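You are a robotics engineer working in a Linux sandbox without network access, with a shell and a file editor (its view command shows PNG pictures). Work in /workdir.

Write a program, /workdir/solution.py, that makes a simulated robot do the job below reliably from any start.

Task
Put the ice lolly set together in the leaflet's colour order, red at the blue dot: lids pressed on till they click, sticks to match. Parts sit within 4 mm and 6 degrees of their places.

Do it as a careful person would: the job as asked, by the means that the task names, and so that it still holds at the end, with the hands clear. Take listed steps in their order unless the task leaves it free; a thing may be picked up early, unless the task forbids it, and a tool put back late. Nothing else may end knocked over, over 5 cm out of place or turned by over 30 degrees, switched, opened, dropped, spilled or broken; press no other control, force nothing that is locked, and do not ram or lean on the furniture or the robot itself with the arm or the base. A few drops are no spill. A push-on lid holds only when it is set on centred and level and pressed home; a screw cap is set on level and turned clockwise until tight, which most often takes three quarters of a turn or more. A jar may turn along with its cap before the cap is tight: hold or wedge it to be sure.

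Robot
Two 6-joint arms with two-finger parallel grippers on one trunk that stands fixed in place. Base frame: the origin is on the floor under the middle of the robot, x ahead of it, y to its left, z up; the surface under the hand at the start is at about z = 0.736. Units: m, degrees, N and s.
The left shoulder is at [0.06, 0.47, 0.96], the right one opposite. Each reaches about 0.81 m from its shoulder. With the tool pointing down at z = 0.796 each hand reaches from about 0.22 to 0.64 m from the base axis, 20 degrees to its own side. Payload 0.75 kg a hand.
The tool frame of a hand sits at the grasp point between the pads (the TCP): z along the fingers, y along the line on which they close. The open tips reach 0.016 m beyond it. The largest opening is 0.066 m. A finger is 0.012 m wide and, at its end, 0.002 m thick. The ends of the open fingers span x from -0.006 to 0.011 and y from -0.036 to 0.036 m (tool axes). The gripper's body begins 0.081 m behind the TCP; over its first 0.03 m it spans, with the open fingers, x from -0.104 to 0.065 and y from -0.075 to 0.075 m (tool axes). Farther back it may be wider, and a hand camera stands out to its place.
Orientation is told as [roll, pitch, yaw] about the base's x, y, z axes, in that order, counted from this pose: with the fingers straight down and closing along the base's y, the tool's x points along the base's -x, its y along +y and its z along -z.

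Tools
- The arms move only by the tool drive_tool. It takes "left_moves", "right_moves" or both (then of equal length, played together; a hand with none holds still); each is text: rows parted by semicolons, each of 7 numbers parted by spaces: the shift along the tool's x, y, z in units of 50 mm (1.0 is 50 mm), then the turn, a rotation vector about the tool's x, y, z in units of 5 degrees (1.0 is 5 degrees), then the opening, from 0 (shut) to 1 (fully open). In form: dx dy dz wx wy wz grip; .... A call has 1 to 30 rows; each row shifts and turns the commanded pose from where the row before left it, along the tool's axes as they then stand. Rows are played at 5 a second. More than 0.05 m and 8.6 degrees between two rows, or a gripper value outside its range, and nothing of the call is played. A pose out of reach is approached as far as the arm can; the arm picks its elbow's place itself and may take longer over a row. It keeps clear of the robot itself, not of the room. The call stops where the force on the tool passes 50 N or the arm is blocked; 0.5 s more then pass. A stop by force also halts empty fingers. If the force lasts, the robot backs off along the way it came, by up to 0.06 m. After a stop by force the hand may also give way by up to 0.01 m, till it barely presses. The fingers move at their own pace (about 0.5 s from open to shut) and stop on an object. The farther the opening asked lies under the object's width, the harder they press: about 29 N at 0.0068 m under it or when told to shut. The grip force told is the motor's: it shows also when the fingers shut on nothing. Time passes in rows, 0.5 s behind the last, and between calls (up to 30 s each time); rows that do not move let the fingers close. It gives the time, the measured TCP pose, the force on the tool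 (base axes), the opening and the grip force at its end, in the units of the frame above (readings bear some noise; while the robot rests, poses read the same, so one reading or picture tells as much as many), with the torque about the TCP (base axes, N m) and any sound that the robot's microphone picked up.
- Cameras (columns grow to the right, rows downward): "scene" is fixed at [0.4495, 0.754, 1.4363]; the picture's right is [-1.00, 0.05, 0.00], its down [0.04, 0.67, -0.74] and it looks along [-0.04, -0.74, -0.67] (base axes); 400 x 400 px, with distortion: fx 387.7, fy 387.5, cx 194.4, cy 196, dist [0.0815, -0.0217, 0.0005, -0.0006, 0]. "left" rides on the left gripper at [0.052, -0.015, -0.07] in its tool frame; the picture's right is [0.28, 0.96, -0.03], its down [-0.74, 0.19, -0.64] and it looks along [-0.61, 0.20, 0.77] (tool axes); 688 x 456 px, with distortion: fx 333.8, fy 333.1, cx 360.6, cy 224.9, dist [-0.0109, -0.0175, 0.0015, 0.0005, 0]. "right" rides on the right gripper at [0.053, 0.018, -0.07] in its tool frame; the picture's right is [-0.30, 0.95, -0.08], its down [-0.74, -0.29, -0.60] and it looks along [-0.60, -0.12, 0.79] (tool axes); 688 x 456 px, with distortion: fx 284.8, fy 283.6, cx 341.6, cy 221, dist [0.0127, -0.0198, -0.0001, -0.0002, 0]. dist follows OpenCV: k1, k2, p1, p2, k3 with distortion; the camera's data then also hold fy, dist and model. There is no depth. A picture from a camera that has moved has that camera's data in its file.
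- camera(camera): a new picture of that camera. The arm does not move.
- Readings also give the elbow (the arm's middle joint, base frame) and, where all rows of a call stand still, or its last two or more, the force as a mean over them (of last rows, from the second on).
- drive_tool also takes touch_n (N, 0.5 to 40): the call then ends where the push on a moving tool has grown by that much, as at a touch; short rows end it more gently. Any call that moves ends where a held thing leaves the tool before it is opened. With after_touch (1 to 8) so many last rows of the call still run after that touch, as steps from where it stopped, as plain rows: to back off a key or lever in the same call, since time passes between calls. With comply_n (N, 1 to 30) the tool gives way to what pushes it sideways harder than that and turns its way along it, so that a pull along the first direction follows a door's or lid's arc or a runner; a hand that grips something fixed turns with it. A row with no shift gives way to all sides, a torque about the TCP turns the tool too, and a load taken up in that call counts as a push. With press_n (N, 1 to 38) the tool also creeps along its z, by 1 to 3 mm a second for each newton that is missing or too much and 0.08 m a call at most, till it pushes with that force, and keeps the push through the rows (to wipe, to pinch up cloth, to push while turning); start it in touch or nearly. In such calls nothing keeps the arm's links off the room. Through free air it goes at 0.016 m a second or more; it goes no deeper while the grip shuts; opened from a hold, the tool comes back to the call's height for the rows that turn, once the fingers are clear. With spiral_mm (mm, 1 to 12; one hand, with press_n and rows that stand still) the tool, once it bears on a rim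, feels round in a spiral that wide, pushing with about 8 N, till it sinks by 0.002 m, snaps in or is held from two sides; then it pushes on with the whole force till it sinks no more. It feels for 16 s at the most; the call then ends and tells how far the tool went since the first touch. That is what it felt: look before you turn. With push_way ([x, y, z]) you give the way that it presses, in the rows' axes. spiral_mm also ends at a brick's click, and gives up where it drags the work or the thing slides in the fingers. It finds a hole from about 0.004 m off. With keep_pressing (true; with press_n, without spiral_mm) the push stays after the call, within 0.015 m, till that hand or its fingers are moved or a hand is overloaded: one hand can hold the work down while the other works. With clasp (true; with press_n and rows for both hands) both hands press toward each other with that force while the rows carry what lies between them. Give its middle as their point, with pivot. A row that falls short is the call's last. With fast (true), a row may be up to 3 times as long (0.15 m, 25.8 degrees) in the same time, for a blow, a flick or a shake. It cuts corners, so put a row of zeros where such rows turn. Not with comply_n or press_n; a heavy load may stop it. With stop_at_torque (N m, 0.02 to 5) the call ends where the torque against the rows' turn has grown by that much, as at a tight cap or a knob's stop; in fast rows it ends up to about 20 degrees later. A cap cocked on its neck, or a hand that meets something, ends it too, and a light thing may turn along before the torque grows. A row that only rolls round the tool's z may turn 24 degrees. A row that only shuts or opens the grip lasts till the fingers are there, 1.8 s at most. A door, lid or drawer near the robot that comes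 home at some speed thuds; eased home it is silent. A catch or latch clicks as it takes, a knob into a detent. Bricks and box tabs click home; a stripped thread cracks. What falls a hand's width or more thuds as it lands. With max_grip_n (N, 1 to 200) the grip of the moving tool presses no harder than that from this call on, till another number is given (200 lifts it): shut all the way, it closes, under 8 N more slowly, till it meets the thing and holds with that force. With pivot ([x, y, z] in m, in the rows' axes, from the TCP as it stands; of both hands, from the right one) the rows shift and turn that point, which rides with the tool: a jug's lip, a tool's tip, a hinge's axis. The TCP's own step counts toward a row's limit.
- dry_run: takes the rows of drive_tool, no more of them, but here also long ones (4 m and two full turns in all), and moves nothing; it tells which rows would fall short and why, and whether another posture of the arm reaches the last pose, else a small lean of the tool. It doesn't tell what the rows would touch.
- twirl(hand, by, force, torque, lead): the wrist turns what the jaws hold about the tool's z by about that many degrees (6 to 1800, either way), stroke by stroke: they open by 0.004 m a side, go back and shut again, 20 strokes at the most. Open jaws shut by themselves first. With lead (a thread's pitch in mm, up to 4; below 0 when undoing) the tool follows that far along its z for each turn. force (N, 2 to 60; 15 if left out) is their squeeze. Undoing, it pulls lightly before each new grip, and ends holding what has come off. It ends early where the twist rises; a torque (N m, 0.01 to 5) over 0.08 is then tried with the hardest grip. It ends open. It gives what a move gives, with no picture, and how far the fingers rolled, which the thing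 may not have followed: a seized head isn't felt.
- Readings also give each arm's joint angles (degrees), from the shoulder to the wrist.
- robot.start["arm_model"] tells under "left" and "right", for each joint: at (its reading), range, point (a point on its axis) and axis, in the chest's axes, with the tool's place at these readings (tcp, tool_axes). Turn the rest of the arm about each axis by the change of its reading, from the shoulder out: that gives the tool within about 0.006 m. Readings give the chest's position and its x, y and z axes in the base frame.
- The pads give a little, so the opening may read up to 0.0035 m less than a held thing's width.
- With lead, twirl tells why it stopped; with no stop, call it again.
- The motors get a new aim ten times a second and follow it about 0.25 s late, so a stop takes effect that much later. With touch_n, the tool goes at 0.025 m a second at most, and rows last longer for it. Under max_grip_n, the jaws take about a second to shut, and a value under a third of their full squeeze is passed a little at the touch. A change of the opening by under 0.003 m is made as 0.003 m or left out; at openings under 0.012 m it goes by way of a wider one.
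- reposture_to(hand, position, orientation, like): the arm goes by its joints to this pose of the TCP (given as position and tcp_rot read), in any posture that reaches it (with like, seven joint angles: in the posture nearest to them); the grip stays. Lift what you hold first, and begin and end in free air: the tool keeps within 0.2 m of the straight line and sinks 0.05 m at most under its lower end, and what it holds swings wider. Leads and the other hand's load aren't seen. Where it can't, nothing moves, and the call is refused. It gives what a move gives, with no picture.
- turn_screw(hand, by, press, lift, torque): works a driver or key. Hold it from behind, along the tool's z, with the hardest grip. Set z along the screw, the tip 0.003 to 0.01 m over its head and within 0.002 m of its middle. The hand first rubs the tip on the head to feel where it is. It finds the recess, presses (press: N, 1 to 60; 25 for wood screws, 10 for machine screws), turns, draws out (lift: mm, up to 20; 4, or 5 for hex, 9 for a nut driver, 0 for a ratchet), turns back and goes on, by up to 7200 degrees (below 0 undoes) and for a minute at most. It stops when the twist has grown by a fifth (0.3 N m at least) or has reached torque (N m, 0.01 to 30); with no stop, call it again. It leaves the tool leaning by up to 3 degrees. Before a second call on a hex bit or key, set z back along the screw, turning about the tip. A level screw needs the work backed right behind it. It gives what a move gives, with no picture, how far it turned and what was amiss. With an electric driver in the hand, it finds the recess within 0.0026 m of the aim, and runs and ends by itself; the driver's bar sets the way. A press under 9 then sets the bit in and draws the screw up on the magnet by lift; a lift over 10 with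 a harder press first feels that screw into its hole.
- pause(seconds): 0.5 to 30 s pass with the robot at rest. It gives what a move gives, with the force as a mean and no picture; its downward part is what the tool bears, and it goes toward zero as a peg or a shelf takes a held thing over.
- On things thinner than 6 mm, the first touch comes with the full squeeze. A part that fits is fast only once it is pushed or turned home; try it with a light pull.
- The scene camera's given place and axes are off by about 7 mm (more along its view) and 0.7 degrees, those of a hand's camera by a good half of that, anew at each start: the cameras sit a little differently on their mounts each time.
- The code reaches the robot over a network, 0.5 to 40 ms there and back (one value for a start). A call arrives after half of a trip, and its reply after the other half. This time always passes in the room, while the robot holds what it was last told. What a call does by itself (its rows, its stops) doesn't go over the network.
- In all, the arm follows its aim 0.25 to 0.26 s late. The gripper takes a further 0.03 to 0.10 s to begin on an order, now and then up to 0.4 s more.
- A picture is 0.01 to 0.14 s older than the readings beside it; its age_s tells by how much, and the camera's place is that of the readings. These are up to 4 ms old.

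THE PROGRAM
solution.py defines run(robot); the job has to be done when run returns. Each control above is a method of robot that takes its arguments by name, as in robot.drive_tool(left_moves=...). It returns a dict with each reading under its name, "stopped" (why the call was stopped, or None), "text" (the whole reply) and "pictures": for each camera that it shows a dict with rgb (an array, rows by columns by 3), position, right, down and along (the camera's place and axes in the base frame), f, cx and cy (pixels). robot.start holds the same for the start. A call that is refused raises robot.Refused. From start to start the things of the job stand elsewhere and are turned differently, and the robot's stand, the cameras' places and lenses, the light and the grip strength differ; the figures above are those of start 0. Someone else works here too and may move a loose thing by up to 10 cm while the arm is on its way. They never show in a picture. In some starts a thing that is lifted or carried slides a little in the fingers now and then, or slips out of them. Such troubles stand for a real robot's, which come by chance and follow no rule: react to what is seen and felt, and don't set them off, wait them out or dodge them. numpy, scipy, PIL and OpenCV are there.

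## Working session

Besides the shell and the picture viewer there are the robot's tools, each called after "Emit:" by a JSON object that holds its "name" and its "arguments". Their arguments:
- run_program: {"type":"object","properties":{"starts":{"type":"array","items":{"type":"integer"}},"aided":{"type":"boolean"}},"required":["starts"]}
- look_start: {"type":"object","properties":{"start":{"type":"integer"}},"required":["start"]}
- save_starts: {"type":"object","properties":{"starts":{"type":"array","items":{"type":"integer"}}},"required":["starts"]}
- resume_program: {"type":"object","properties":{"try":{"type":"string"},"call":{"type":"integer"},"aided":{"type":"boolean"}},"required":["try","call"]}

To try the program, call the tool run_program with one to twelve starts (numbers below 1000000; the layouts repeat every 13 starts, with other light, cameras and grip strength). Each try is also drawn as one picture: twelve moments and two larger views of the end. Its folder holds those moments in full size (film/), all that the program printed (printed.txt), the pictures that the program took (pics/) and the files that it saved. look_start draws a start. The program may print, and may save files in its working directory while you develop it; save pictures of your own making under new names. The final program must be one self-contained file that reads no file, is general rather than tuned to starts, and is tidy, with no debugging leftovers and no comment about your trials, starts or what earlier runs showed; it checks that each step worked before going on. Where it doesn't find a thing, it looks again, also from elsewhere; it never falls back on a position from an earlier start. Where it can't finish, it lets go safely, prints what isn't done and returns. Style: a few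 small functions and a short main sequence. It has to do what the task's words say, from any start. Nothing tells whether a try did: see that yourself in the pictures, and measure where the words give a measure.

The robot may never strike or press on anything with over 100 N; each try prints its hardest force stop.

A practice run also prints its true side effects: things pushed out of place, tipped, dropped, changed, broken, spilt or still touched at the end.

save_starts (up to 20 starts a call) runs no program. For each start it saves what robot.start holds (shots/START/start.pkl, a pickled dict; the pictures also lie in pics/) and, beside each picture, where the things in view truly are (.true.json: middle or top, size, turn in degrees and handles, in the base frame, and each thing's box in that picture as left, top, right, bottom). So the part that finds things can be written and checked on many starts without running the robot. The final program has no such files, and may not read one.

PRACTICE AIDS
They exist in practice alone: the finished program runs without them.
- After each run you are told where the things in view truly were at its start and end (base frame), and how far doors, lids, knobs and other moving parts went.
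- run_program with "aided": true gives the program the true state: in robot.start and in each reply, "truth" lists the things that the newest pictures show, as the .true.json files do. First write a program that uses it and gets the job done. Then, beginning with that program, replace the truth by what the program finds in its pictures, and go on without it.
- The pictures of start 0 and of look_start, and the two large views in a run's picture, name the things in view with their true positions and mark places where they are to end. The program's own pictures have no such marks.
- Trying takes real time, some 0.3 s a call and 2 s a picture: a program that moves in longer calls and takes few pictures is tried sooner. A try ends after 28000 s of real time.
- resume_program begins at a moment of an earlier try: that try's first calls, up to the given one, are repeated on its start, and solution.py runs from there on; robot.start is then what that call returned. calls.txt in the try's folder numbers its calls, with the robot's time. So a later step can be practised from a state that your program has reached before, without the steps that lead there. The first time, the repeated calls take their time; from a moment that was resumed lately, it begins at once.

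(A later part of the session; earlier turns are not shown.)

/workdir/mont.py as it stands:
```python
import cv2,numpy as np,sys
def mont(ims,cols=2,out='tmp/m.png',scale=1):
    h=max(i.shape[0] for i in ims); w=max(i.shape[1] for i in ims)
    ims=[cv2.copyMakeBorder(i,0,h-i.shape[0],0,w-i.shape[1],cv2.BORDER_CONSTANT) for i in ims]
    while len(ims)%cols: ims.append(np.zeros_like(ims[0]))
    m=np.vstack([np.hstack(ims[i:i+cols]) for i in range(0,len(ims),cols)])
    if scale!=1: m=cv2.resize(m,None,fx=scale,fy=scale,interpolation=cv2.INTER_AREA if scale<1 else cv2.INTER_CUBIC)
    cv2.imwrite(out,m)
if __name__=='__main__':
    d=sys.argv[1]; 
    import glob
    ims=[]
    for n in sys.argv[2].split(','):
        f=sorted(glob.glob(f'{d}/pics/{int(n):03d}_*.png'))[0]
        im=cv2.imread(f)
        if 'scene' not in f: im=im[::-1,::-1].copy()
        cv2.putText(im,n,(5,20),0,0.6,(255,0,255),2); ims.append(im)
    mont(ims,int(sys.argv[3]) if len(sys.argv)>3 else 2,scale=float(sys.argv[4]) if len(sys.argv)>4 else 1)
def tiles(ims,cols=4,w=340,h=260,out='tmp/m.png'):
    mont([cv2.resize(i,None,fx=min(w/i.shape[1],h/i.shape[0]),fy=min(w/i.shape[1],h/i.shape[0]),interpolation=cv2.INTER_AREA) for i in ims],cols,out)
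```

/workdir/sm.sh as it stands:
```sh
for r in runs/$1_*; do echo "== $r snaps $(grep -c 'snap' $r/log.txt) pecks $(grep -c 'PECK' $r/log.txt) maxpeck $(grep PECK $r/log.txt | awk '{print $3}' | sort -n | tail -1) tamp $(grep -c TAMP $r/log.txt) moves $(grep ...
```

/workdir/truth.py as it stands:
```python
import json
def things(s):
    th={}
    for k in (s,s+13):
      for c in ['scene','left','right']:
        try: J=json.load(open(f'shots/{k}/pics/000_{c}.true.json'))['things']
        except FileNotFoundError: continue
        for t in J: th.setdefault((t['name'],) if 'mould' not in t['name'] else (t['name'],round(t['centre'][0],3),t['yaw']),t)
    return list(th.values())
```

Emit:
{"name": "run_program", "arguments": {"starts": [246,247,248,249,250,251,252,253,254,255,256,257]}}

```text
start 246: the program ran to its end; ended at 924 s after 691 calls; force stops 0; side effects: none; picture: runs/031_start246/film.png
truly, at the start (base frame, m): lolly stand middle [0.371, 0.028, 0.762], turned -13.0 degrees; lolly mould middle [0.612, 0.436, 0.779], turned 60.0 degrees; red lolly stick middle [0.573, 0.093, 0.798], turned 91.0 degrees; lolly mould middle [0.439, 0.215, 0.779], turned 13.0 degrees; yellow lolly stick middle [0.573, 0.044, 0.798], turned -89.0 degrees; lolly mould middle [0.491, 0.188, 0.779], turned -99.0 degrees; green lolly stick middle [0.571, 0.193, 0.798], turned -89.0 degrees; lolly mould middle [0.507, 0.332, 0.779], turned -150.0 degrees; blue lolly stick middle [0.569, 0.143, 0.798], turned 91.0 degrees; red drip lid middle [0.535, -0.14, 0.745], turned 174.0 degrees; yellow drip lid middle [0.555, -0.074, 0.745], turned 169.0 degrees; green drip lid middle [0.5, -0.236, 0.745], turned 67.0 degrees; blue drip lid middle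 [0.394, -0.202, 0.745], turned -171.0 degrees; stick holder middle [0.571, 0.118, 0.756], turned -89.0 degrees
truly, at the end (base frame, m): lolly stand middle [0.368, 0.028, 0.762], turned -12.0 degrees; lolly mould middle [0.267, 0.05, 0.784], turned -12.0 degrees; red lolly stick middle [0.266, 0.05, 0.818], turned -12.0 degrees; lolly mould middle [0.402, 0.021, 0.784], turned -12.0 degrees; yellow lolly stick middle [0.334, 0.035, 0.818], turned 168.0 degrees; lolly mould middle [0.335, 0.036, 0.784], turned -12.0 degrees; green lolly stick middle [0.402, 0.021, 0.818], turned 170.0 degrees; lolly mould middle [0.47, 0.006, 0.784], turned 168.0 degrees; red drip lid middle [0.267, 0.05, 0.829], turned 168.0 degrees; yellow drip lid middle [0.335, 0.036, 0.829], turned 168.0 degrees; green drip lid middle [0.402, 0.021, 0.829], turned -11.0 degrees
yellow lid: the yellow lid is not where it was
The lolly set is put together.

start 247: the program ran to its end; ended at 1002 s after 744 calls; force stops 0; side effects: none; picture: runs/031_start247/film.png
truly, at the start (base frame, m): lolly stand middle [0.361, 0.069, 0.763], turned -76.0 degrees; lolly mould middle [0.495, 0.403, 0.782], turned -5.0 degrees; red lolly stick middle [0.548, 0.163, 0.802], turned -91.0 degrees; lolly mould middle [0.576, 0.263, 0.782], turned 148.0 degrees; yellow lolly stick middle [0.546, 0.057, 0.802], turned -91.0 degrees; lolly mould middle [0.394, 0.359, 0.782], turned -9.0 degrees; green lolly stick middle [0.545, 0.004, 0.802], turned -91.0 degrees; lolly mould middle [0.481, 0.313, 0.782], turned 172.0 degrees; blue lolly stick middle [0.547, 0.11, 0.802], turned -91.0 degrees; red drip lid middle [0.505, -0.21, 0.745], turned 46.0 degrees; yellow drip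 lid middle [0.301, -0.084, 0.745], turned -168.0 degrees; green drip lid middle [0.376, -0.219, 0.745], turned -9.0 degrees; blue drip lid middle [0.556, -0.083, 0.745], turned 3.0 degrees; stick holder middle [0.545, 0.084, 0.757], turned -91.0 degrees
truly, at the end (base frame, m): lolly stand middle [0.355, 0.071, 0.763], turned -76.0 degrees; lolly mould middle [0.364, 0.034, 0.787], turned -76.0 degrees; red lolly stick middle [0.327, 0.179, 0.824], turned -75.0 degrees; lolly mould middle [0.383, -0.038, 0.787], turned 104.0 degrees; yellow lolly stick middle [0.346, 0.106, 0.824], turned -76.0 degrees; lolly mould middle [0.346, 0.106, 0.787], turned -76.0 degrees; green lolly stick middle [0.364, 0.034, 0.824], turned -78.0 degrees; lolly mould middle [0.327, 0.179, 0.787], turned 104.0 degrees; blue lolly stick middle [0.383, -0.038, 0.824], turned -75.0 degrees; red drip lid middle [0.327, 0.179, 0.835], turned 105.0 degrees; yellow drip lid middle [0.346, 0.106, 0.835], turned 104.0 degrees; green drip lid middle [0.364, 0.034, 0.835], turned 105.0 degrees; blue drip lid middle [0.383, -0.038, 0.835], turned 105.0 degrees
The lolly set is put together.

start 248: the program ran to its end; ended at 938 s after 738 calls; force stops 0; side effects: none; picture: runs/031_start248/film.png
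truly, at the start (base frame, m): lolly stand middle [0.393, -0.069, 0.758], turned -38.0 degrees; lolly mould middle [0.477, 0.062, 0.775], turned 50.0 degrees; red lolly stick middle [0.579, -0.124, 0.794], turned -79.0 degrees; lolly mould middle [0.414, 0.159, 0.775], turned 104.0 degrees; yellow lolly stick middle [0.602, -0.22, 0.794], turned -79.0 degrees; lolly mould middle [0.584, 0.28, 0.775], turned 173.0 degrees; green lolly stick middle [0.575, -0.174, 0.794], turned -69.0 degrees; lolly mould middle [0.464, 0.301, 0.775], turned -9.0 degrees; blue lolly stick middle [0.573, -0.076, 0.794], turned -79.0 degrees; red drip lid middle [0.504, -0.349, 0.742], turned -2.0 degrees; yellow drip lid middle [0.401, -0.292, 0.742], turned -161.0 degrees; green drip lid middle [0.38, -0.39, 0.742], turned -43.0 degrees; blue drip lid middle [0.594, -0.303, 0.742], turned -177.0 degrees; stick holder middle [0.586, -0.148, 0.752], turned -79.0 degrees
truly, at the end (base frame, m): lolly stand middle [0.378, -0.08, 0.758], turned -38.0 degrees; lolly mould middle [0.458, -0.143, 0.78], turned -38.0 degrees; red lolly stick middle [0.297, -0.018, 0.814], turned -37.0 degrees; lolly mould middle [0.297, -0.018, 0.78], turned 142.0 degrees; yellow lolly stick middle [0.351, -0.06, 0.814], turned -38.0 degrees; lolly mould middle [0.405, -0.101, 0.78], turned 142.0 degrees; green lolly stick middle [0.406, -0.101, 0.814], turned -36.0 degrees; lolly mould middle [0.351, -0.059, 0.78], turned -38.0 degrees; blue lolly stick middle [0.458, -0.143, 0.814], turned -37.0 degrees; red drip lid middle [0.297, -0.018, 0.824], turned 143.0 degrees; yellow drip lid middle [0.351, -0.059, 0.824], turned -38.0 degrees; green drip lid middle [0.405, -0.101, 0.824], turned -37.0 degrees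; blue drip lid middle [0.458, -0.143, 0.824], turned 143.0 degrees
The lolly set is put together.

start 249: the program ran to its end; ended at 1058 s after 789 calls; force stops 0; side effects: none; picture: runs/031_start249/film.png
truly, at the start (base frame, m): lolly stand middle [0.398, 0.048, 0.766], turned -154.0 degrees; lolly mould middle [0.489, 0.434, 0.785], turned -65.0 degrees; red lolly stick middle [0.627, 0.098, 0.805], turned -97.0 degrees; lolly mould middle [0.341, 0.274, 0.785], turned 66.0 degrees; yellow lolly stick middle [0.624, 0.045, 0.805], turned 83.0 degrees; lolly mould middle [0.411, 0.382, 0.785], turned 94.0 degrees; green lolly stick middle [0.637, 0.151, 0.805], turned -97.0 degrees; lolly mould middle [0.477, 0.335, 0.785], turned 93.0 degrees; blue lolly stick middle [0.615, -0.008, 0.805], turned 83.0 degrees; red drip lid middle [0.667, -0.314, 0.748], turned -26.0 degrees; yellow drip lid middle [0.584, -0.173, 0.748], turned 113.0 degrees; green drip lid middle [0.374, -0.233, 0.748], turned -152.0 degrees; blue drip lid middle [0.476, -0.276, 0.748], turned -100.0 degrees; stick holder middle [0.626, 0.072, 0.759], turned -97.0 degrees
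truly, at the end (base frame, m): lolly stand middle [0.391, 0.042, 0.766], turned -155.0 degrees; lolly mould middle [0.425, 0.058, 0.79], turned 25.0 degrees; red lolly stick middle [0.493, 0.09, 0.827], turned -155.0 degrees; lolly mould middle [0.289, -0.006, 0.79], turned 25.0 degrees; yellow lolly stick middle [0.426, 0.058, 0.827], turned 24.0 degrees; lolly mould middle [0.357, 0.026, 0.79], turned 25.0 degrees; green lolly stick middle [0.358, 0.026, 0.827], turned -154.0 degrees; lolly mould middle [0.492, 0.089, 0.79], turned 25.0 degrees; blue lolly stick middle [0.616, -0.008, 0.805], turned 84.0 degrees; red drip lid middle [0.492, 0.089, 0.838], turned 25.0 degrees; yellow drip lid middle [0.425, 0.058, 0.838], turned -156.0 degrees; green drip lid middle [0.357, 0.026, 0.838], turned -154.0 degrees; blue drip lid middle [0.289, -0.006, 0.838], turned -155.0 degrees
blue stick: there is no way to bring the blue stick to its place
blue stick: there is no way to bring the blue stick to its place
blue stick: there is no way to bring the blue stick to its place
blue stick: there is no way to bring the blue stick to its place
blue stick: there is no way to bring the blue stick to its place
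blue stick: there is no way to bring the blue stick to its place
blue stick: there is no way to bring the blue stick to its place
blue stick: there is no way to bring the blue stick to its place
Not done: blue stick

start 250: the program ran to its end; ended at 1006 s after 873 calls; force stops 0; side effects: none; picture: runs/031_start250/film.png
truly, at the start (base frame, m): lolly stand middle [0.339, -0.087, 0.771], turned 86.0 degrees; lolly mould middle [0.5, 0.235, 0.787], turned 114.0 degrees; red lolly stick middle [0.576, 0.025, 0.806], turned -105.0 degrees; lolly mould middle [0.457, 0.305, 0.787], turned -40.0 degrees; yellow lolly stick middle [0.553, -0.069, 0.806], turned -105.0 degrees; lolly mould middle [0.661, 0.168, 0.787], turned -165.0 degrees; green lolly stick middle [0.591, 0.07, 0.806], turned -105.0 degrees; lolly mould middle [0.688, 0.291, 0.787], turned 35.0 degrees; blue lolly stick middle [0.566, -0.023, 0.806], turned -105.0 degrees; red drip lid middle [0.605, -0.257, 0.755], turned 154.0 degrees; yellow drip lid middle [0.429, -0.375, 0.755], turned -103.0 degrees; green drip lid middle [0.527, -0.295, 0.755], turned -168.0 degrees; blue drip lid middle [0.477, -0.202, 0.755], turned -110.0 degrees; stick holder middle [0.571, 0.001, 0.765], turned -105.0 degrees
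truly, at the end (base frame, m): lolly stand middle [0.338, -0.087, 0.771], turned 86.0 degrees; lolly mould middle [0.346, 0.014, 0.792], turned 86.0 degrees; red lolly stick middle [0.33, -0.189, 0.826], turned -94.0 degrees; lolly mould middle [0.34, -0.053, 0.792], turned -94.0 degrees; yellow lolly stick middle [0.335, -0.12, 0.826], turned -94.0 degrees; lolly mould middle [0.336, -0.12, 0.792], turned 86.0 degrees; green lolly stick middle [0.341, -0.053, 0.826], turned -94.0 degrees; lolly mould middle [0.33, -0.188, 0.792], turned -95.0 degrees; blue lolly stick middle [0.346, 0.014, 0.826], turned -93.0 degrees; red drip lid middle [0.33, -0.188, 0.836], turned -95.0 degrees; yellow drip lid middle [0.336, -0.12, 0.836], turned -94.0 degrees; green drip lid middle [0.34, -0.053, 0.836], turned -94.0 degrees; blue drip lid middle [0.346, 0.014, 0.836], turned -93.0 degrees
yellow lid: the yellow lid is not where it was
The lolly set is put together.

start 251: the program ran to its end; ended at 1001 s after 832 calls; force stops 0; side effects: none; picture: runs/031_start251/film.png
truly, at the start (base frame, m): lolly stand middle [0.377, 0.065, 0.756], turned -89.0 degrees; lolly mould middle [0.662, 0.074, 0.773], turned -87.0 degrees; red lolly stick middle [0.542, 0.073, 0.793], turned 77.0 degrees; lolly mould middle [0.492, 0.346, 0.773], turned 164.0 degrees; yellow lolly stick middle [0.55, 0.019, 0.793], turned -99.0 degrees; lolly mould middle [0.628, 0.296, 0.773], turned -168.0 degrees; green lolly stick middle [0.575, 0.166, 0.793], turned -99.0 degrees; lolly mould middle [0.537, 0.26, 0.773], turned -157.0 degrees; blue lolly stick middle [0.564, 0.118, 0.793], turned 81.0 degrees; red drip lid middle [0.451, -0.197, 0.739], turned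 -111.0 degrees; yellow drip lid middle [0.569, -0.176, 0.739], turned 98.0 degrees; green drip lid middle [0.581, -0.295, 0.739], turned 41.0 degrees; blue drip lid middle [0.51, -0.092, 0.739], turned 111.0 degrees; stick holder middle [0.561, 0.093, 0.75], turned -99.0 degrees; leaflet middle [0.784, 0.115, 0.854], turned -89.0 degrees
truly, at the end (base frame, m): lolly stand middle [0.375, 0.069, 0.756], turned -88.0 degrees; lolly mould middle [0.37, 0.174, 0.778], turned -88.0 degrees; red lolly stick middle [0.37, 0.174, 0.813], turned 92.0 degrees; lolly mould middle [0.376, 0.035, 0.778], turned 92.0 degrees; yellow lolly stick middle [0.373, 0.104, 0.813], turned -88.0 degrees; lolly mould middle [0.379, -0.035, 0.778], turned 92.0 degrees; green lolly stick middle [0.376, 0.035, 0.813], turned -90.0 degrees; lolly mould middle [0.373, 0.104, 0.778], turned 92.0 degrees; blue lolly stick middle [0.379, -0.035, 0.813], turned 91.0 degrees; red drip lid middle [0.37, 0.174, 0.823], turned -88.0 degrees; yellow drip lid middle [0.373, 0.104, 0.823], turned 93.0 degrees; green drip lid middle [0.376, 0.035, 0.823], turned 90.0 degrees; blue drip lid middle [0.379, -0.035, 0.823], turned 93.0 degrees
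The lolly set is put together.

start 252: the program ran to its end; ended at 1172 s after 846 calls; force stops 0; side effects: none; picture: runs/031_start252/film.png
truly, at the start (base frame, m): lolly stand middle [0.408, -0.062, 0.771], turned 97.0 degrees; lolly mould middle [0.38, 0.119, 0.788], turned -153.0 degrees; red lolly stick middle [0.597, -0.03, 0.807], turned 86.0 degrees; lolly mould middle [0.423, 0.259, 0.788], turned -15.0 degrees; yellow lolly stick middle [0.594, -0.08, 0.807], turned -94.0 degrees; lolly mould middle [0.526, 0.059, 0.788], turned -107.0 degrees; green lolly stick middle [0.603, 0.068, 0.807], turned -94.0 degrees; lolly mould middle [0.529, 0.186, 0.788], turned -25.0 degrees; blue lolly stick middle [0.597, 0.019, 0.807], turned 86.0 degrees; red drip lid middle [0.55, -0.143, 0.754], turned 11.0 degrees; yellow drip lid middle [0.712, -0.251, 0.754], turned 134.0 degrees; green drip lid middle [0.298, -0.212, 0.754], turned 138.0 degrees; blue drip lid middle [0.423, -0.308, 0.754], turned 49.0 degrees
truly, at the end (base frame, m): lolly stand middle [0.402, -0.059, 0.771], turned 96.0 degrees; lolly mould middle [0.413, -0.163, 0.793], turned -84.0 degrees; lolly mould middle [0.398, -0.024, 0.793], turned -83.0 degrees; yellow lolly stick middle [0.405, -0.095, 0.827], turned -83.0 degrees; lolly mould middle [0.391, 0.044, 0.793], turned -84.0 degrees; green lolly stick middle [0.398, -0.024, 0.827], turned -83.0 degrees; lolly mould middle [0.406, -0.094, 0.793], turned -84.0 degrees; blue lolly stick middle [0.391, 0.044, 0.827], turned 96.0 degrees; red drip lid middle [0.413, -0.163, 0.838], turned 98.0 degrees; yellow drip lid middle [0.406, -0.094, 0.838], turned 97.0 degrees; green drip lid middle [0.398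, -0.024, 0.838], turned 97.0 degrees; blue drip lid middle [0.391, 0.044, 0.838], turned 97.0 degrees
white mould: the white stand is not to be seen
white mould: the white stand is not to be seen
white mould: the white stand is not to be seen
The lolly set is put together.

start 253: the program ran to its end; ended at 978 s after 785 calls; force stops 0; side effects: none; picture: runs/031_start253/film.png
truly, at the start (base frame, m): lolly stand middle [0.3, 0.089, 0.763], turned -82.0 degrees; lolly mould middle [0.43, 0.296, 0.78], turned -76.0 degrees; red lolly stick middle [0.523, -0.005, 0.798], turned 125.0 degrees; lolly mould middle [0.6, 0.452, 0.78], turned -81.0 degrees; yellow lolly stick middle [0.55, -0.044, 0.798], turned -55.0 degrees; lolly mould middle [0.452, 0.38, 0.78], turned -114.0 degrees; green lolly stick middle [0.47, 0.072, 0.798], turned -55.0 degrees; lolly mould middle [0.547, 0.213, 0.78], turned 115.0 degrees; blue lolly stick middle [0.494, 0.032, 0.798], turned 125.0 degrees; red drip lid middle [0.538, -0.154, 0.748], turned 25.0 degrees; yellow drip lid middle [0.678, -0.196, 0.748], turned -34.0 degrees; green drip lid middle [0.564, -0.277, 0.748], turned -59.0 degrees; blue drip lid middle [0.468, -0.226, 0.748], turned 95.0 degrees; stick holder middle [0.509, 0.013, 0.758], turned -55.0 degrees
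truly, at the end (base frame, m): lolly stand middle [0.293, 0.093, 0.763], turned -82.0 degrees; lolly mould middle [0.298, 0.061, 0.784], turned -82.0 degrees; red lolly stick middle [0.28, 0.191, 0.817], turned 98.0 degrees; lolly mould middle [0.288, 0.126, 0.784], turned -82.0 degrees; yellow lolly stick middle [0.288, 0.126, 0.817], turned -81.0 degrees; lolly mould middle [0.28, 0.191, 0.784], turned 98.0 degrees; green lolly stick middle [0.298, 0.061, 0.817], turned -79.0 degrees; lolly mould middle [0.308, -0.005, 0.784], turned 98.0 degrees; blue lolly stick middle [0.308, -0.005, 0.817], turned 99.0 degrees; red drip lid middle [0.28, 0.191, 0.827], turned 98.0 degrees; yellow drip lid middle [0.288, 0.126, 0.827], turned 99.0 degrees; green drip lid middle [0.298, 0.061, 0.827], turned 100.0 degrees; blue drip lid middle [0.308, -0.005, 0.827], turned 98.0 degrees
The lolly set is put together.

start 254: the program ran to its end; ended at 894 s after 708 calls; force stops 0; side effects: none; picture: runs/031_start254/film.png
truly, at the start (base frame, m): lolly stand middle [0.422, 0.107, 0.76], turned -39.0 degrees; lolly mould middle [0.39, 0.314, 0.777], turned 13.0 degrees; red lolly stick middle [0.612, 0.064, 0.795], turned 100.0 degrees; lolly mould middle [0.4, 0.44, 0.777], turned -168.0 degrees; yellow lolly stick middle [0.592, 0.158, 0.795], turned 100.0 degrees; lolly mould middle [0.52, 0.294, 0.777], turned -61.0 degrees; green lolly stick middle [0.583, 0.205, 0.795], turned -78.0 degrees; lolly mould middle [0.558, 0.518, 0.777], turned -139.0 degrees; blue lolly stick middle [0.603, 0.112, 0.795], turned -80.0 degrees; red drip lid middle [0.481, -0.234, 0.744], turned -80.0 degrees; yellow drip lid middle [0.539, -0.103, 0.744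], turned -6.0 degrees; green drip lid middle [0.399, -0.066, 0.744], turned -113.0 degrees; blue drip lid middle [0.588, -0.226, 0.744], turned 59.0 degrees; stick holder middle [0.597, 0.135, 0.754], turned -80.0 degrees; leaflet middle [0.771, 0.111, 0.868], turned -86.0 degrees
truly, at the end (base frame, m): lolly stand middle [0.407, 0.111, 0.76], turned -39.0 degrees; lolly mould middle [0.328, 0.174, 0.781], turned -39.0 degrees; red lolly stick middle [0.329, 0.174, 0.815], turned 139.0 degrees; lolly mould middle [0.433, 0.09, 0.781], turned 141.0 degrees; yellow lolly stick middle [0.381, 0.132, 0.815], turned 142.0 degrees; lolly mould middle [0.381, 0.132, 0.781], turned -39.0 degrees; green lolly stick middle [0.433, 0.09, 0.815], turned -39.0 degrees; lolly mould middle [0.485, 0.047, 0.781], turned 141.0 degrees; blue lolly stick middle [0.486, 0.047, 0.815], turned -39.0 degrees; red drip lid middle [0.328, 0.174, 0.825], turned -40.0 degrees; yellow drip lid middle [0.381, 0.132, 0.825], turned -38.0 degrees; green drip lid middle [0.433, 0.09, 0.825], turned -38.0 degrees; blue drip lid middle [0.485, 0.047, 0.825], turned 141.0 degrees
The lolly set is put together.

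start 255: the program ran to its end; ended at 892 s after 649 calls; force stops 0; side effects: none; picture: runs/031_start255/film.png
truly, at the start (base frame, m): lolly stand middle [0.36, 0.057, 0.769], turned -47.0 degrees; lolly mould middle [0.557, 0.271, 0.787], turned 53.0 degrees; red lolly stick middle [0.596, 0.062, 0.807], turned -94.0 degrees; lolly mould middle [0.348, 0.337, 0.787], turned -33.0 degrees; yellow lolly stick middle [0.589, -0.041, 0.807], turned -94.0 degrees; lolly mould middle [0.504, 0.349, 0.787], turned -12.0 degrees; green lolly stick middle [0.6, 0.113, 0.807], turned -94.0 degrees; lolly mould middle [0.528, 0.201, 0.787], turned -133.0 degrees; blue lolly stick middle [0.593, 0.01, 0.807], turned -94.0 degrees; red drip lid middle [0.436, -0.223, 0.753], turned 149.0 degrees; yellow drip lid middle [0.653, -0.128, 0.753], turned -75.0 degrees; green drip lid middle [0.567, -0.194, 0.753], turned 35.0 degrees; blue drip lid middle [0.361, -0.276, 0.753], turned -26.0 degrees; stick holder middle [0.596, 0.036, 0.763], turned -94.0 degrees
truly, at the end (base frame, m): lolly stand middle [0.354, 0.06, 0.769], turned -47.0 degrees; lolly mould middle [0.33, 0.086, 0.793], turned -47.0 degrees; red lolly stick middle [0.281, 0.139, 0.828], turned 132.0 degrees; lolly mould middle [0.378, 0.034, 0.793], turned -47.0 degrees; yellow lolly stick middle [0.427, -0.019, 0.828], turned -48.0 degrees; lolly mould middle [0.428, -0.019, 0.793], turned -47.0 degrees; green lolly stick middle [0.377, 0.034, 0.828], turned -47.0 degrees; lolly mould middle [0.281, 0.139, 0.793], turned 133.0 degrees; blue lolly stick middle [0.33, 0.086, 0.828], turned 132.0 degrees; red drip lid middle [0.281, 0.139, 0.839], turned 132.0 degrees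; yellow drip lid middle [0.428, -0.019, 0.839], turned -47.0 degrees; green drip lid middle [0.378, 0.034, 0.839], turned 133.0 degrees; blue drip lid middle [0.33, 0.086, 0.839], turned -48.0 degrees
The lolly set is put together.

start 256: the program ran to its end; ended at 958 s after 753 calls; force stops 0; side effects: none; picture: runs/031_start256/film.png
truly, at the start (base frame, m): lolly stand middle [0.44, 0.054, 0.769], turned 92.0 degrees; lolly mould middle [0.372, 0.316, 0.787], turned -179.0 degrees; red lolly stick middle [0.569, 0.046, 0.807], turned -100.0 degrees; lolly mould middle [0.336, 0.173, 0.787], turned -57.0 degrees; yellow lolly stick middle [0.551, -0.054, 0.807], turned -100.0 degrees; lolly mould middle [0.505, 0.263, 0.787], turned 132.0 degrees; green lolly stick middle [0.581, 0.096, 0.807], turned -100.0 degrees; lolly mould middle [0.527, 0.16, 0.787], turned -24.0 degrees; blue lolly stick middle [0.563, -0.005, 0.807], turned -100.0 degrees; red drip lid middle [0.372, -0.176, 0.752], turned 164.0 degrees; yellow drip lid middle [0.57, -0.146, 0.752], turned 88.0 degrees; green drip lid middle [0.568, -0.348, 0.752], turned 159.0 degrees; blue drip lid middle [0.467, -0.14, 0.752], turned 164.0 degrees; stick holder middle [0.566, 0.021, 0.763], turned -100.0 degrees
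truly, at the end (base frame, m): lolly stand middle [0.43, 0.055, 0.769], turned 93.0 degrees; lolly mould middle [0.424, 0.162, 0.792], turned 93.0 degrees; red lolly stick middle [0.435, -0.052, 0.828], turned -88.0 degrees; lolly mould middle [0.432, 0.019, 0.792], turned -87.0 degrees; yellow lolly stick middle [0.432, 0.019, 0.828], turned -87.0 degrees; lolly mould middle [0.428, 0.09, 0.792], turned 93.0 degrees; green lolly stick middle [0.429, 0.09, 0.828], turned -88.0 degrees; lolly mould middle [0.435, -0.053, 0.792], turned -87.0 degrees; blue lolly stick middle [0.424, 0.161, 0.828], turned -89.0 degrees; red drip lid middle [0.435, -0.053, 0.839], turned -87.0 degrees; yellow drip lid middle [0.432, 0.019, 0.839], turned 93.0 degrees; green drip lid middle [0.428, 0.09, 0.839], turned -88.0 degrees; blue drip lid middle [0.424, 0.162, 0.839], turned 92.0 degrees
The lolly set is put together.

start 257: the program ran to its end; ended at 1015 s after 805 calls; force stops 0; side effects: none; picture: runs/031_start257/film.png
truly, at the start (base frame, m): lolly stand middle [0.393, -0.071, 0.768], turned -82.0 degrees; lolly mould middle [0.377, 0.194, 0.785], turned -65.0 degrees; red lolly stick middle [0.596, 0.039, 0.805], turned -93.0 degrees; lolly mould middle [0.42, 0.403, 0.785], turned 101.0 degrees; yellow lolly stick middle [0.59, -0.062, 0.805], turned -93.0 degrees; lolly mould middle [0.498, 0.167, 0.785], turned 27.0 degrees; green lolly stick middle [0.596, -0.012, 0.805], turned -93.0 degrees; lolly mould middle [0.502, 0.278, 0.785], turned 127.0 degrees; blue lolly stick middle [0.586, 0.088, 0.805], turned -91.0 degrees; red drip lid middle [0.352, -0.345, 0.751], turned -13.0 degrees; yellow drip lid middle [0.593, -0.157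, 0.751], turned -30.0 degrees; green drip lid middle [0.674, -0.287, 0.751], turned 53.0 degrees; blue drip lid middle [0.542, -0.297, 0.751], turned -163.0 degrees; stick holder middle [0.596, 0.014, 0.762], turned -93.0 degrees
truly, at the end (base frame, m): lolly stand middle [0.39, -0.07, 0.768], turned -82.0 degrees; lolly mould middle [0.385, -0.035, 0.79], turned -82.0 degrees; red lolly stick middle [0.375, 0.035, 0.825], turned -83.0 degrees; lolly mould middle [0.405, -0.175, 0.79], turned -82.0 degrees; yellow lolly stick middle [0.385, -0.035, 0.825], turned -82.0 degrees; lolly mould middle [0.395, -0.105, 0.79], turned -82.0 degrees; green lolly stick middle [0.395, -0.105, 0.825], turned -81.0 degrees; lolly mould middle [0.375, 0.035, 0.79], turned 98.0 degrees; blue lolly stick middle [0.405, -0.175, 0.825], turned -82.0 degrees; red drip lid middle [0.375, 0.035, 0.836], turned -83.0 degrees; yellow drip lid middle [0.385, -0.035, 0.836], turned -82.0 degrees; green drip lid middle [0.395, -0.105, 0.836], turned 99.0 degrees; blue drip lid middle [0.405, -0.175, 0.836], turned -82.0 degrees
The lolly set is put together.
```

```bash
cd /workdir; sh sm.sh 031; ls runs/031_start255/pics | grep png | head -40 | tr '\n' ' '; cat src/p7_plan.py
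```

```text
== runs/031_start246 snaps 4 pecks 21 maxpeck 2 tamp 0 moves 13 #58  22 0.99;#224 TROUBLE the yellow lid is not where it was;#234 SEARCH yellow lid 0.12;
== runs/031_start247 snaps 4 pecks 19 maxpeck 1 tamp 0 moves 13 #63  22 1.05;#63 SEARCH yellow stick 0.12;
== runs/031_start248 snaps 4 pecks 20 maxpeck 1 tamp 0 moves 12 #60  22 0.97;
== runs/031_start249 snaps 4 pecks 26 maxpeck 1 tamp 0 moves 12 #60  22 1.07;#727 TROUBLE there is no way to bring the blue stick to its place;#735 TROUBLE there is no way to bring the blue stick to its place;#737 TROUBLE there is no way to bring the blue stick to its place;#739 TROUBLE there is no way to bring the blue stick to its place;#757 TROUBLE there is no way to bring the blue stick to its place;#759 TROUBLE there is no way to bring the blue stick to its place;#773 TROUBLE there is no way to bring the blue stick to its place;#775 TROUBLE there is no way to bring the blue stick to its place;
== runs/031_start250 snaps 4 pecks 30 maxpeck 2 tamp 0 moves 13 #61  22 0.96;#360 TROUBLE the yellow lid is not where it was;#370 SEARCH yellow lid 0.12;
== runs/031_start251 snaps 4 pecks 26 maxpeck 7 tamp 0 moves 13 #58  22 1.00;
== runs/031_start252 snaps 4 pecks 17 maxpeck 2 tamp 0 moves 13 #62  22 0.98;#76 TROUBLE the stand is not to be seen;#82 SEARCH stand 0.12;#92 TROUBLE the stand is not to be seen;#100 SEARCH stand 0.12;#110 TROUBLE the stand is not to be seen;#127 SEARCH stand 0.12;
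== runs/031_start253 snaps 4 pecks 20 maxpeck 2 tamp 0 moves 13 #57  22 0.94;
== runs/031_start254 snaps 4 pecks 20 maxpeck 2 tamp 0 moves 12 #60  22 0.96;
== runs/031_start255 snaps 4 pecks 17 maxpeck 2 tamp 0 moves 12 #62  22 1.02;
== runs/031_start256 snaps 4 pecks 17 maxpeck 1 tamp 0 moves 13 #61  22 1.02;
== runs/031_start257 snaps 4 pecks 23 maxpeck 3 tamp 0 moves 13 #64  22 1.01;
000_left.png 000_right.png 000_scene.png 006_left.png 010_left.png 012_left.png 016_left.png 019_left.png 023_left.png 026_left.png 030_left.png 034_left.png 038_left.png 041_left.png 046_right.png 050_right.png 054_right.png 058_right.png 062_right.png 068_right.png 070_right.png 074_right.png 076_right.png 079_right.png 081_right.png 085_left.png 088_left.png 092_left.png 096_left.png 097_right.png 102_left.png 103_right.png 110_left.png 111_right.png 113_left.png 114_right.png 117_left.png 118_right.png 124_left.png 125_right.png 

# ---------------------------------------------------------------- grasps

# For each kind: heights at which to hold it and its sizes there (mm), and how well it must be lined up (m).
Kind = namedtuple('Kind', 'holds sizes tolerance')
KINDS = {'mould': Kind((70, 77, 82), (45.4, 25.4), 0.0006), 'lid': Kind((12,), (54, 34), 0.0004),
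         'stick': Kind((88, 97), (22.8, 7.5), 0.0003)}
MOULD_WITH_LID = Kind((91,), (54, 34), 0.0006)
# Where a part is to go, and how deep it goes in there (m).
Goal = namedtuple('Goal', 'parent joint offset depth')
# The tool's pose in the part's frame, the width between the pads, the opening to come with, the share of margins used.
Grasp = namedtuple('Grasp', 'cost arm pose width opening slack')
BACK_OFF, LIFT, PAD = shift(z=-0.045), 0.04, shift(z=-0.007)
SKEWS = (-42, -34, -26, -18, -10, 10, 18, 26, 34, 42)


def kind_of(part):
    return MOULD_WITH_LID if part.lid() else KINDS[part.kind]


def goal_pose(goal):
    return rigid(goal.parent.pose() @ goal.joint @ goal.offset)


def held_grasp(part):
    arm = part.parent
    return Grasp(0, arm, inv(rigid(part.pose())) @ arm.tool(), arm.get('width') + MM, FULL_OPENING, 0.75)


def needed_rise(arm, tool):
    """How far the tool has to rise for the hand to be just clear of the table."""
    return max(0, arm.scene.pose()[2, 3] + 0.002 - carry(tool, arm.hand(0.03).corners)[:, 2].min())


def effort(grasp, tool, lift, opening, obstacles):
    """What it costs to bring the tool to a pose, along its fingers or from above; infinite if it cannot be done."""
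    arm, postures, gap = grasp.arm, [], 0.008
    if (rise := needed_rise(arm, tool)) > 0.012:
        return np.inf
    for pose in (tool, shift(z=lift) @ tool, tool @ BACK_OFF):
        postures.append(arm.solve(shift(z=rise) @ pose, grasp.slack))
        if postures[-1] is None or tool[2, 2] > -0.2:
            return np.inf
    for q in (*postures, (postures[0] + postures[1]) / 2, (postures[0] + postures[2]) / 2):
        gap = clearance(arm.bodies(q, opening, load=False), obstacles, gap)
        if gap < 0.002 * (1 - grasp.slack):
            return np.inf
    return max(map(strain, postures)) + 2 * (1 + tool[2, 2]) + 400 * (0.008 - gap) + 200 * rise


def grasps(scene, part, pose, slack=0.0, skews=(0,)):
    """All ways to take the part at this pose, the cheapest first."""
    kind, obstacles, found = kind_of(part), scene.obstacles(part)[1:], []
    leans = range(-172, 181, 3 if slack else 8)
    for arm, skew, quarter, lean, hold in itertools.product(scene.arms, skews, range(4), leans, kind.holds):
        attitude = turn(z=(quarter * 90 + skew) * DEG) @ turn(y=(180 - lean) * DEG)
        tool = pose @ shift(z=hold * MM * scene.scale()) @ attitude @ PAD
        if tool[2, 2] < -0.3 and abs(tool[2, 1]) < 0.3 and not (skew and quarter % 2):
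            across, width = np.roll(kind.sizes, quarter) * MM * scene.scale()
            width = width * math.cos(skew * DEG) + across * abs(math.sin(skew * DEG))
            blind = max(0, 0.05 - norm((inv(pose) @ tool @ arm.nominal_mount)[:2, 3]))
            extra = abs(skew) / 10 + 60 * blind + kind.holds.index(hold) + RNG.uniform(0, max(0, part.tries - 2))
            for opening in (min(width + room, FULL_OPENING) for room in (0.018, 0.01)):
                grasp = Grasp(0, arm, inv(pose) @ shift(z=needed_rise(arm, tool)) @ tool, width, opening, slack)
                cost = effort(grasp, tool, LIFT, opening, obstacles) + extra + 150 * (width + 0.018 - opening)
                if cost < np.inf:
                    found.append(grasp._replace(cost=cost))
                    break
    return sorted(found, key=lambda grasp: grasp.cost)


def best_way(scene, part, options, goal):
    """The cheapest grasp that also brings the part to the goal, either way round: (cost, grasp, goal)."""
    best, obstacles = (np.inf, None, None), scene.obstacles(part)[1:]
    ends = [(end, goal_pose(end)) for end in (goal, goal._replace(offset=goal.offset @ turn(z=math.pi)))]
    for grasp, (end, pose) in itertools.product(options, ends):
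        if grasp.cost < best[0]:
            cost = grasp.cost + effort(grasp, pose @ grasp.pose, goal.depth + 0.015, grasp.width + 0.008, obstacles)
            best = (cost, grasp, end) if cost < best[0] else best
    return best


def stopovers(scene, part):
    """Groups of free places where the part could be set down to be taken anew, the best group first."""
    obstacles, room = scene.obstacles(part)[1:], Shape([block(100, 100, 0, 100, 45)], step=10)
    places = [at for at in itertools.product(np.arange(0.26, 0.56, 0.05), np.arange(-0.3, 0.31, 0.06))
              if clearance([(room, shift(*at, scene.pose()[2, 3]))], obstacles, 0.01) >= 0.01]
    if part.kind == 'stick' and scene.holder.parent:
        slots = [Goal(scene.holder, shift(x * MM, 0, 8 * MM), np.eye(4), 0.03) for x in SLOTS]
        others = [stick.pose()[:3, 3] for stick in scene.sticks.values() if stick.root() is scene]
        yield [slot for slot in slots if all(norm(goal_pose(slot)[:3, 3] - foot) > 0.03 for foot in others)]
    for rotation in [ON_SIDE] if part.kind == 'stick' else [np.eye(4), ON_SIDE, ON_END]:
        yield [Goal(scene, shift(*np.divide(at, scene.scale())), turn(z=yaw * DEG) @ resting(part.shape, rotation), 0)
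               for at in places for yaw in range(0, 180 if rotation[2, 2] > 0.5 else 360, 36)]


def plan_stopover(scene, part, options, onward, group):
    """A way to one of the stopovers from which one of the onward grasps can take the part: (cost, grasp, stopover)."""
    best = np.inf, None, None
    for stop in group:
        later = best_way(scene, part, onward, stop)[0]
        if later < best[0]:
            cost, grasp, stop = best_way(scene, part, options, stop)
            best = (cost + later, grasp, stop) if cost + later < best[0] else best
    return best


def ways(scene, part):
    """Ever bolder tries to find a way for the part: straight to its goal, then by stopovers."""
    options, onward, pose = {}, {}, rigid(part.pose())
    for slack in (0, 0.3, 0.55):
        options[slack] = grasps(scene, part, pose, slack) if part.root() is scene else [held_grasp(part)]
        if not options[slack] and part.parent is scene:
            options[slack] = grasps(scene, part, pose, slack, SKEWS)
        yield best_way(scene, part, options[slack], part.goal)
        onward[slack] = grasps(scene, part, goal_pose(part.goal), slack)
    for group, slack in itertools.product(stopovers(scene, part), (0, 0.3)):
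        if options[slack]:
            yield plan_stopover(scene, part, options[slack], onward[slack], group)


def plan_move(scene, part):
    """A grasp and where to bring the part with it."""
    for _, grasp, end in ways(scene, part):
        if grasp:
            return grasp, end
    part.tries += 2
    if part.parent is scene:
        part.lose()
    raise Trouble(f'there is no way to bring the {part} to its place')
```

View /workdir/runs/031_start255/film.png

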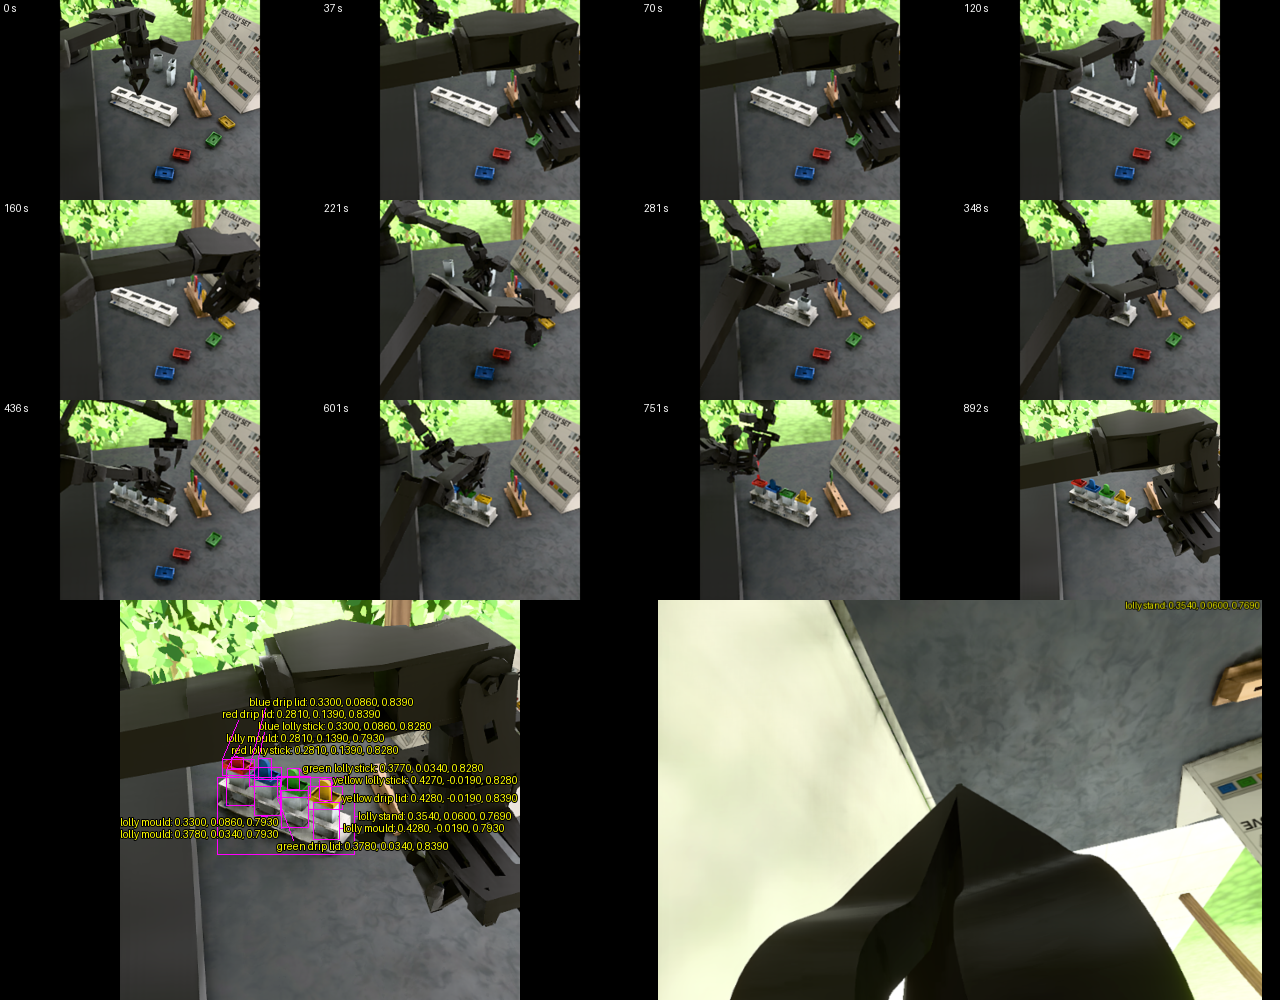

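```bash
cd /workdir && python3 mont.py runs/031_start255 0,6,10,12,16,19 3 0.7 2>&1 | tail -1; cat off.py | head -80; cat t33.py; ls runs/031_start249/ck*
```

```text
import sys,pickle,time,importlib,os,glob
os.environ.get('NB') or os.system('python3 /workdir/build.py off')
import main as S
from main import *
from mont import mont,tiles
from truth import things
class Stub:
    def __init__(s,start): s.start=start
def getlog(path):
    path=path if '/' in path else 'runs/'+path
    L=pickle.load(open(path+'/log.pkl','rb'));files=sorted(glob.glob(path+'/pics/*.png'),key=lambda f:int(os.path.basename(f).split('_')[0]));cams=[r for n,k,r in L['log'] if n=='camera']
    for r,f in zip(cams,files[len(files)-len(cams):]):
        for p in r['pictures'].values(): p['file']=f
    return L
def pic(p):
    return p if p['rgb'] is not None else dict(p,rgb=cv2.imread(p['file'])[:,:,::-1])
def load(path,upto=None):
    L=getlog(path);scene=Scene(Stub(L['start']));views=[]
    for i,(n,k,r) in enumerate(L['log'][:upto]):
        if n=='drive_tool':
            for a in scene.arms: a.reply=r;a.note(a.solve(a.reading(),np.inf))
        if n=='camera':
            a=scene.arms[k['camera']=='right'];views.append(View(pic(r['pictures'][a.side]),a));views[-1].truth=r.get('truth');views[-1].n=i+1
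    return scene,views
def yaw(p): T=p.pose();return math.degrees(math.atan2(T[1,0],T[0,0]))
def truthify(scene,n):
    th=things(n%13);s=scene.scale();m=iter(scene.moulds);z0=[t for t in th if t['name']=='lolly stand'][0]['foot_top_z'][0]
    for t in th:
        k=t['name'].split()[-1];c=t['name'].split()[0]
        p={'holder':scene.holder,'lid':scene.lids.get(c),'stick':scene.sticks.get(c)}.get(k) if k!='mould' else next(m,None)
        if p: p.attach(scene,shift(*np.array(t['centre'][:2])/s,.008*(k=='stick')),turn(z=t['yaw']*DEG),spread(3,3,.5,2,2,2) if k=='stick' else spread(3,3,.3,.1,.1,1.5))
class End(BaseException): pass
class Replay:
    class Refused(Exception): pass
        s.L=getlog(path);s.start=s.L['start'];s.stop=1e9
        t=open('runs/'+path+'/log.txt').readline();s.base=int(t.split()[0][1:]) if 'CHECKPOINT' in t else 0
    def __getattr__(s,name):
        def call(**kw):
            i=DEV['n']-s.base
            if i>=len(s.L['log']) or DEV['n']>=s.stop or s.L['log'][i][0]!=name or set(kw)!=set(s.L['log'][i][1]) or kw.get('camera')!=s.L['log'][i][1].get('camera'): raise End(DEV['n'])
            r=s.L['log'][i][2]
            return dict(r,pictures={c:pic(p) for c,p in r['pictures'].items()})
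        return call
def replay(path,ck=None,stop=1e9,quiet=False):
    "returns (scene, {function name: its locals}) where the replay ended"
    R=Replay(path);R.stop=stop;tap=Tap(R);DEV.update(n=0,pics=False,file=None if quiet else sys.stdout)
    keep=S.Scene,S.assign,S.take_stock
    if ck:
        scene=thaw(open('runs/%s/ck%04d.pkl'%(path,ck),'rb').read(),tap);S.Scene=lambda r:scene;S.assign=S.take_stock=lambda *a:None
    try: S.run(tap)
    except BaseException as e:
        print('ENDED',repr(e));tb=e.__traceback__;F={}
        while tb: F[tb.tb_frame.f_code.co_name]=dict(tb.tb_frame.f_locals);tb=tb.tb_next
        return F['run']['scene'],F
    finally: S.Scene,S.assign,S.take_stock=keep
def ckpt(path,ck): return thaw(open('runs/%s/ck%04d.pkl'%(path,ck),'rb').read(),None)
def zoom(scene,view,parts,z=3,pad=25):
    "crop round parts[0]; green = matched edge samples, red = not"
    im=cv2.resize(np.clip(view.rgb[:,:,::-1],0,255).astype(np.uint8),None,fx=z,fy=z,interpolation=cv2.INTER_CUBIC);box=None
    for p in parts:
        e=outline(view,p,inv(view.pose)@p.pose(),*scene.around(view,p))
        if not len(e.pixels): continue
        f=contrasts(view.channels(p.colour),e,1).max(1)
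        for u,c in zip(e.pixels,f): cv2.circle(im,tuple(np.round(((u+.5)*z-.5)*16).astype(int)),16,(0,255,0) if c>.8 else (0,0,255),-1,cv2.LINE_AA,4)
        if box is None: c=view.project(carry(inv(view.pose)@p.pose(),p.shape.corners))[0];box=np.int32(np.maximum(c.min(0)-pad,0)*z),np.int32((c.max(0)+pad)*z)
    return im[box[0][1]:box[1][1],box[0][0]:box[1][0]][::-1,::-1].copy()
VIEWS={}
def _keep(self,arm,f=Scene.snap):
    v=f(self,arm);VIEWS[v.n]=v;return v
Scene.snap=_keep
from off import *
import t8
# planner Monte Carlo: a lid moved by 5..10 cm
rng=np.random.default_rng(int(sys.argv[1]));t0=time.time();N=0;easy=0
while time.time()-t0<int(sys.argv[2]):
    n=int(rng.integers(13))
    scene=t8.world(n);s0=scene.scale();dz=rng.uniform(-.012,.012)
    scene.belief.x[scene.slot.start+1]+=dz*.5
    for a in scene.arms: scene.belief.x[a.offsets]=rng.normal(0,1,6)*np.array([1,.5,.5,2,1,3])*DEG
    scene.order=list(COLOURS);keep=S.cost_of;S.cost_of=lambda s,p,g:[0]*len(g);assign(scene);S.cost_of=keep
    for p in scene.moulds: p.attach(*p.goal[:3],np.zeros(6))
    for p in scene.lids.values():
        if not p.parent: continue
        j,o=p.joint.copy(),p.offset.copy()
        for k in range(50):
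            a=rng.uniform(0,7);r=rng.uniform(.05,.1)/s0
            p.attach(scene,shift(r*math.cos(a),r*math.sin(a))@j,turn(z=rng.uniform(-.5,.5))@o,np.zeros(6))
            if clearance([p.body()],scene.obstacles(p)[1:],.02)>=.02: break
        at=p.centre();y=yaw(p);line='';N+=1;gap=clearance([p.body()],scene.obstacles(p)[1:],.1)
        for k in range(3):
            try: gr,end=plan_move(scene,p)
            except Trouble: line+='XXXX';break
            line+=desc(gr)+('*' if gr.slack==.3 else '**' if gr.slack else '');p.attach(*end[:3],np.zeros(6))
            if end.parent is p.goal.parent: break
            line+='>' if end.offset[2,2]>.5 else '>L>'
        if re.search(r'X|L|k|\*\*',line): print(n,p,at[:2],round(y),'gap %.0f'%(gap*1000),line,flush=True)
        p.tries=0;p.attach(scene,j,o,np.zeros(6))
print('N',N)
runs/031_start249/ck0060.pkl
runs/031_start249/ck0112.pkl
runs/031_start249/ck0173.pkl
runs/031_start249/ck0301.pkl
runs/031_start249/ck0338.pkl
runs/031_start249/ck0382.pkl
runs/031_start249/ck0423.pkl
runs/031_start249/ck0469.pkl
runs/031_start249/ck0551.pkl
runs/031_start249/ck0587.pkl
runs/031_start249/ck0646.pkl
runs/031_start249/ck0685.pkl
runs/031_start249/ck0727.pkl
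runs/031_start249/ck0735.pkl
runs/031_start249/ck0737.pkl
runs/031_start249/ck0739.pkl
runs/031_start249/ck0741.pkl
runs/031_start249/ck0757.pkl
runs/031_start249/ck0759.pkl
runs/031_start249/ck0761.pkl
runs/031_start249/ck0773.pkl
runs/031_start249/ck0775.pkl
runs/031_start249/ck0777.pkl
```

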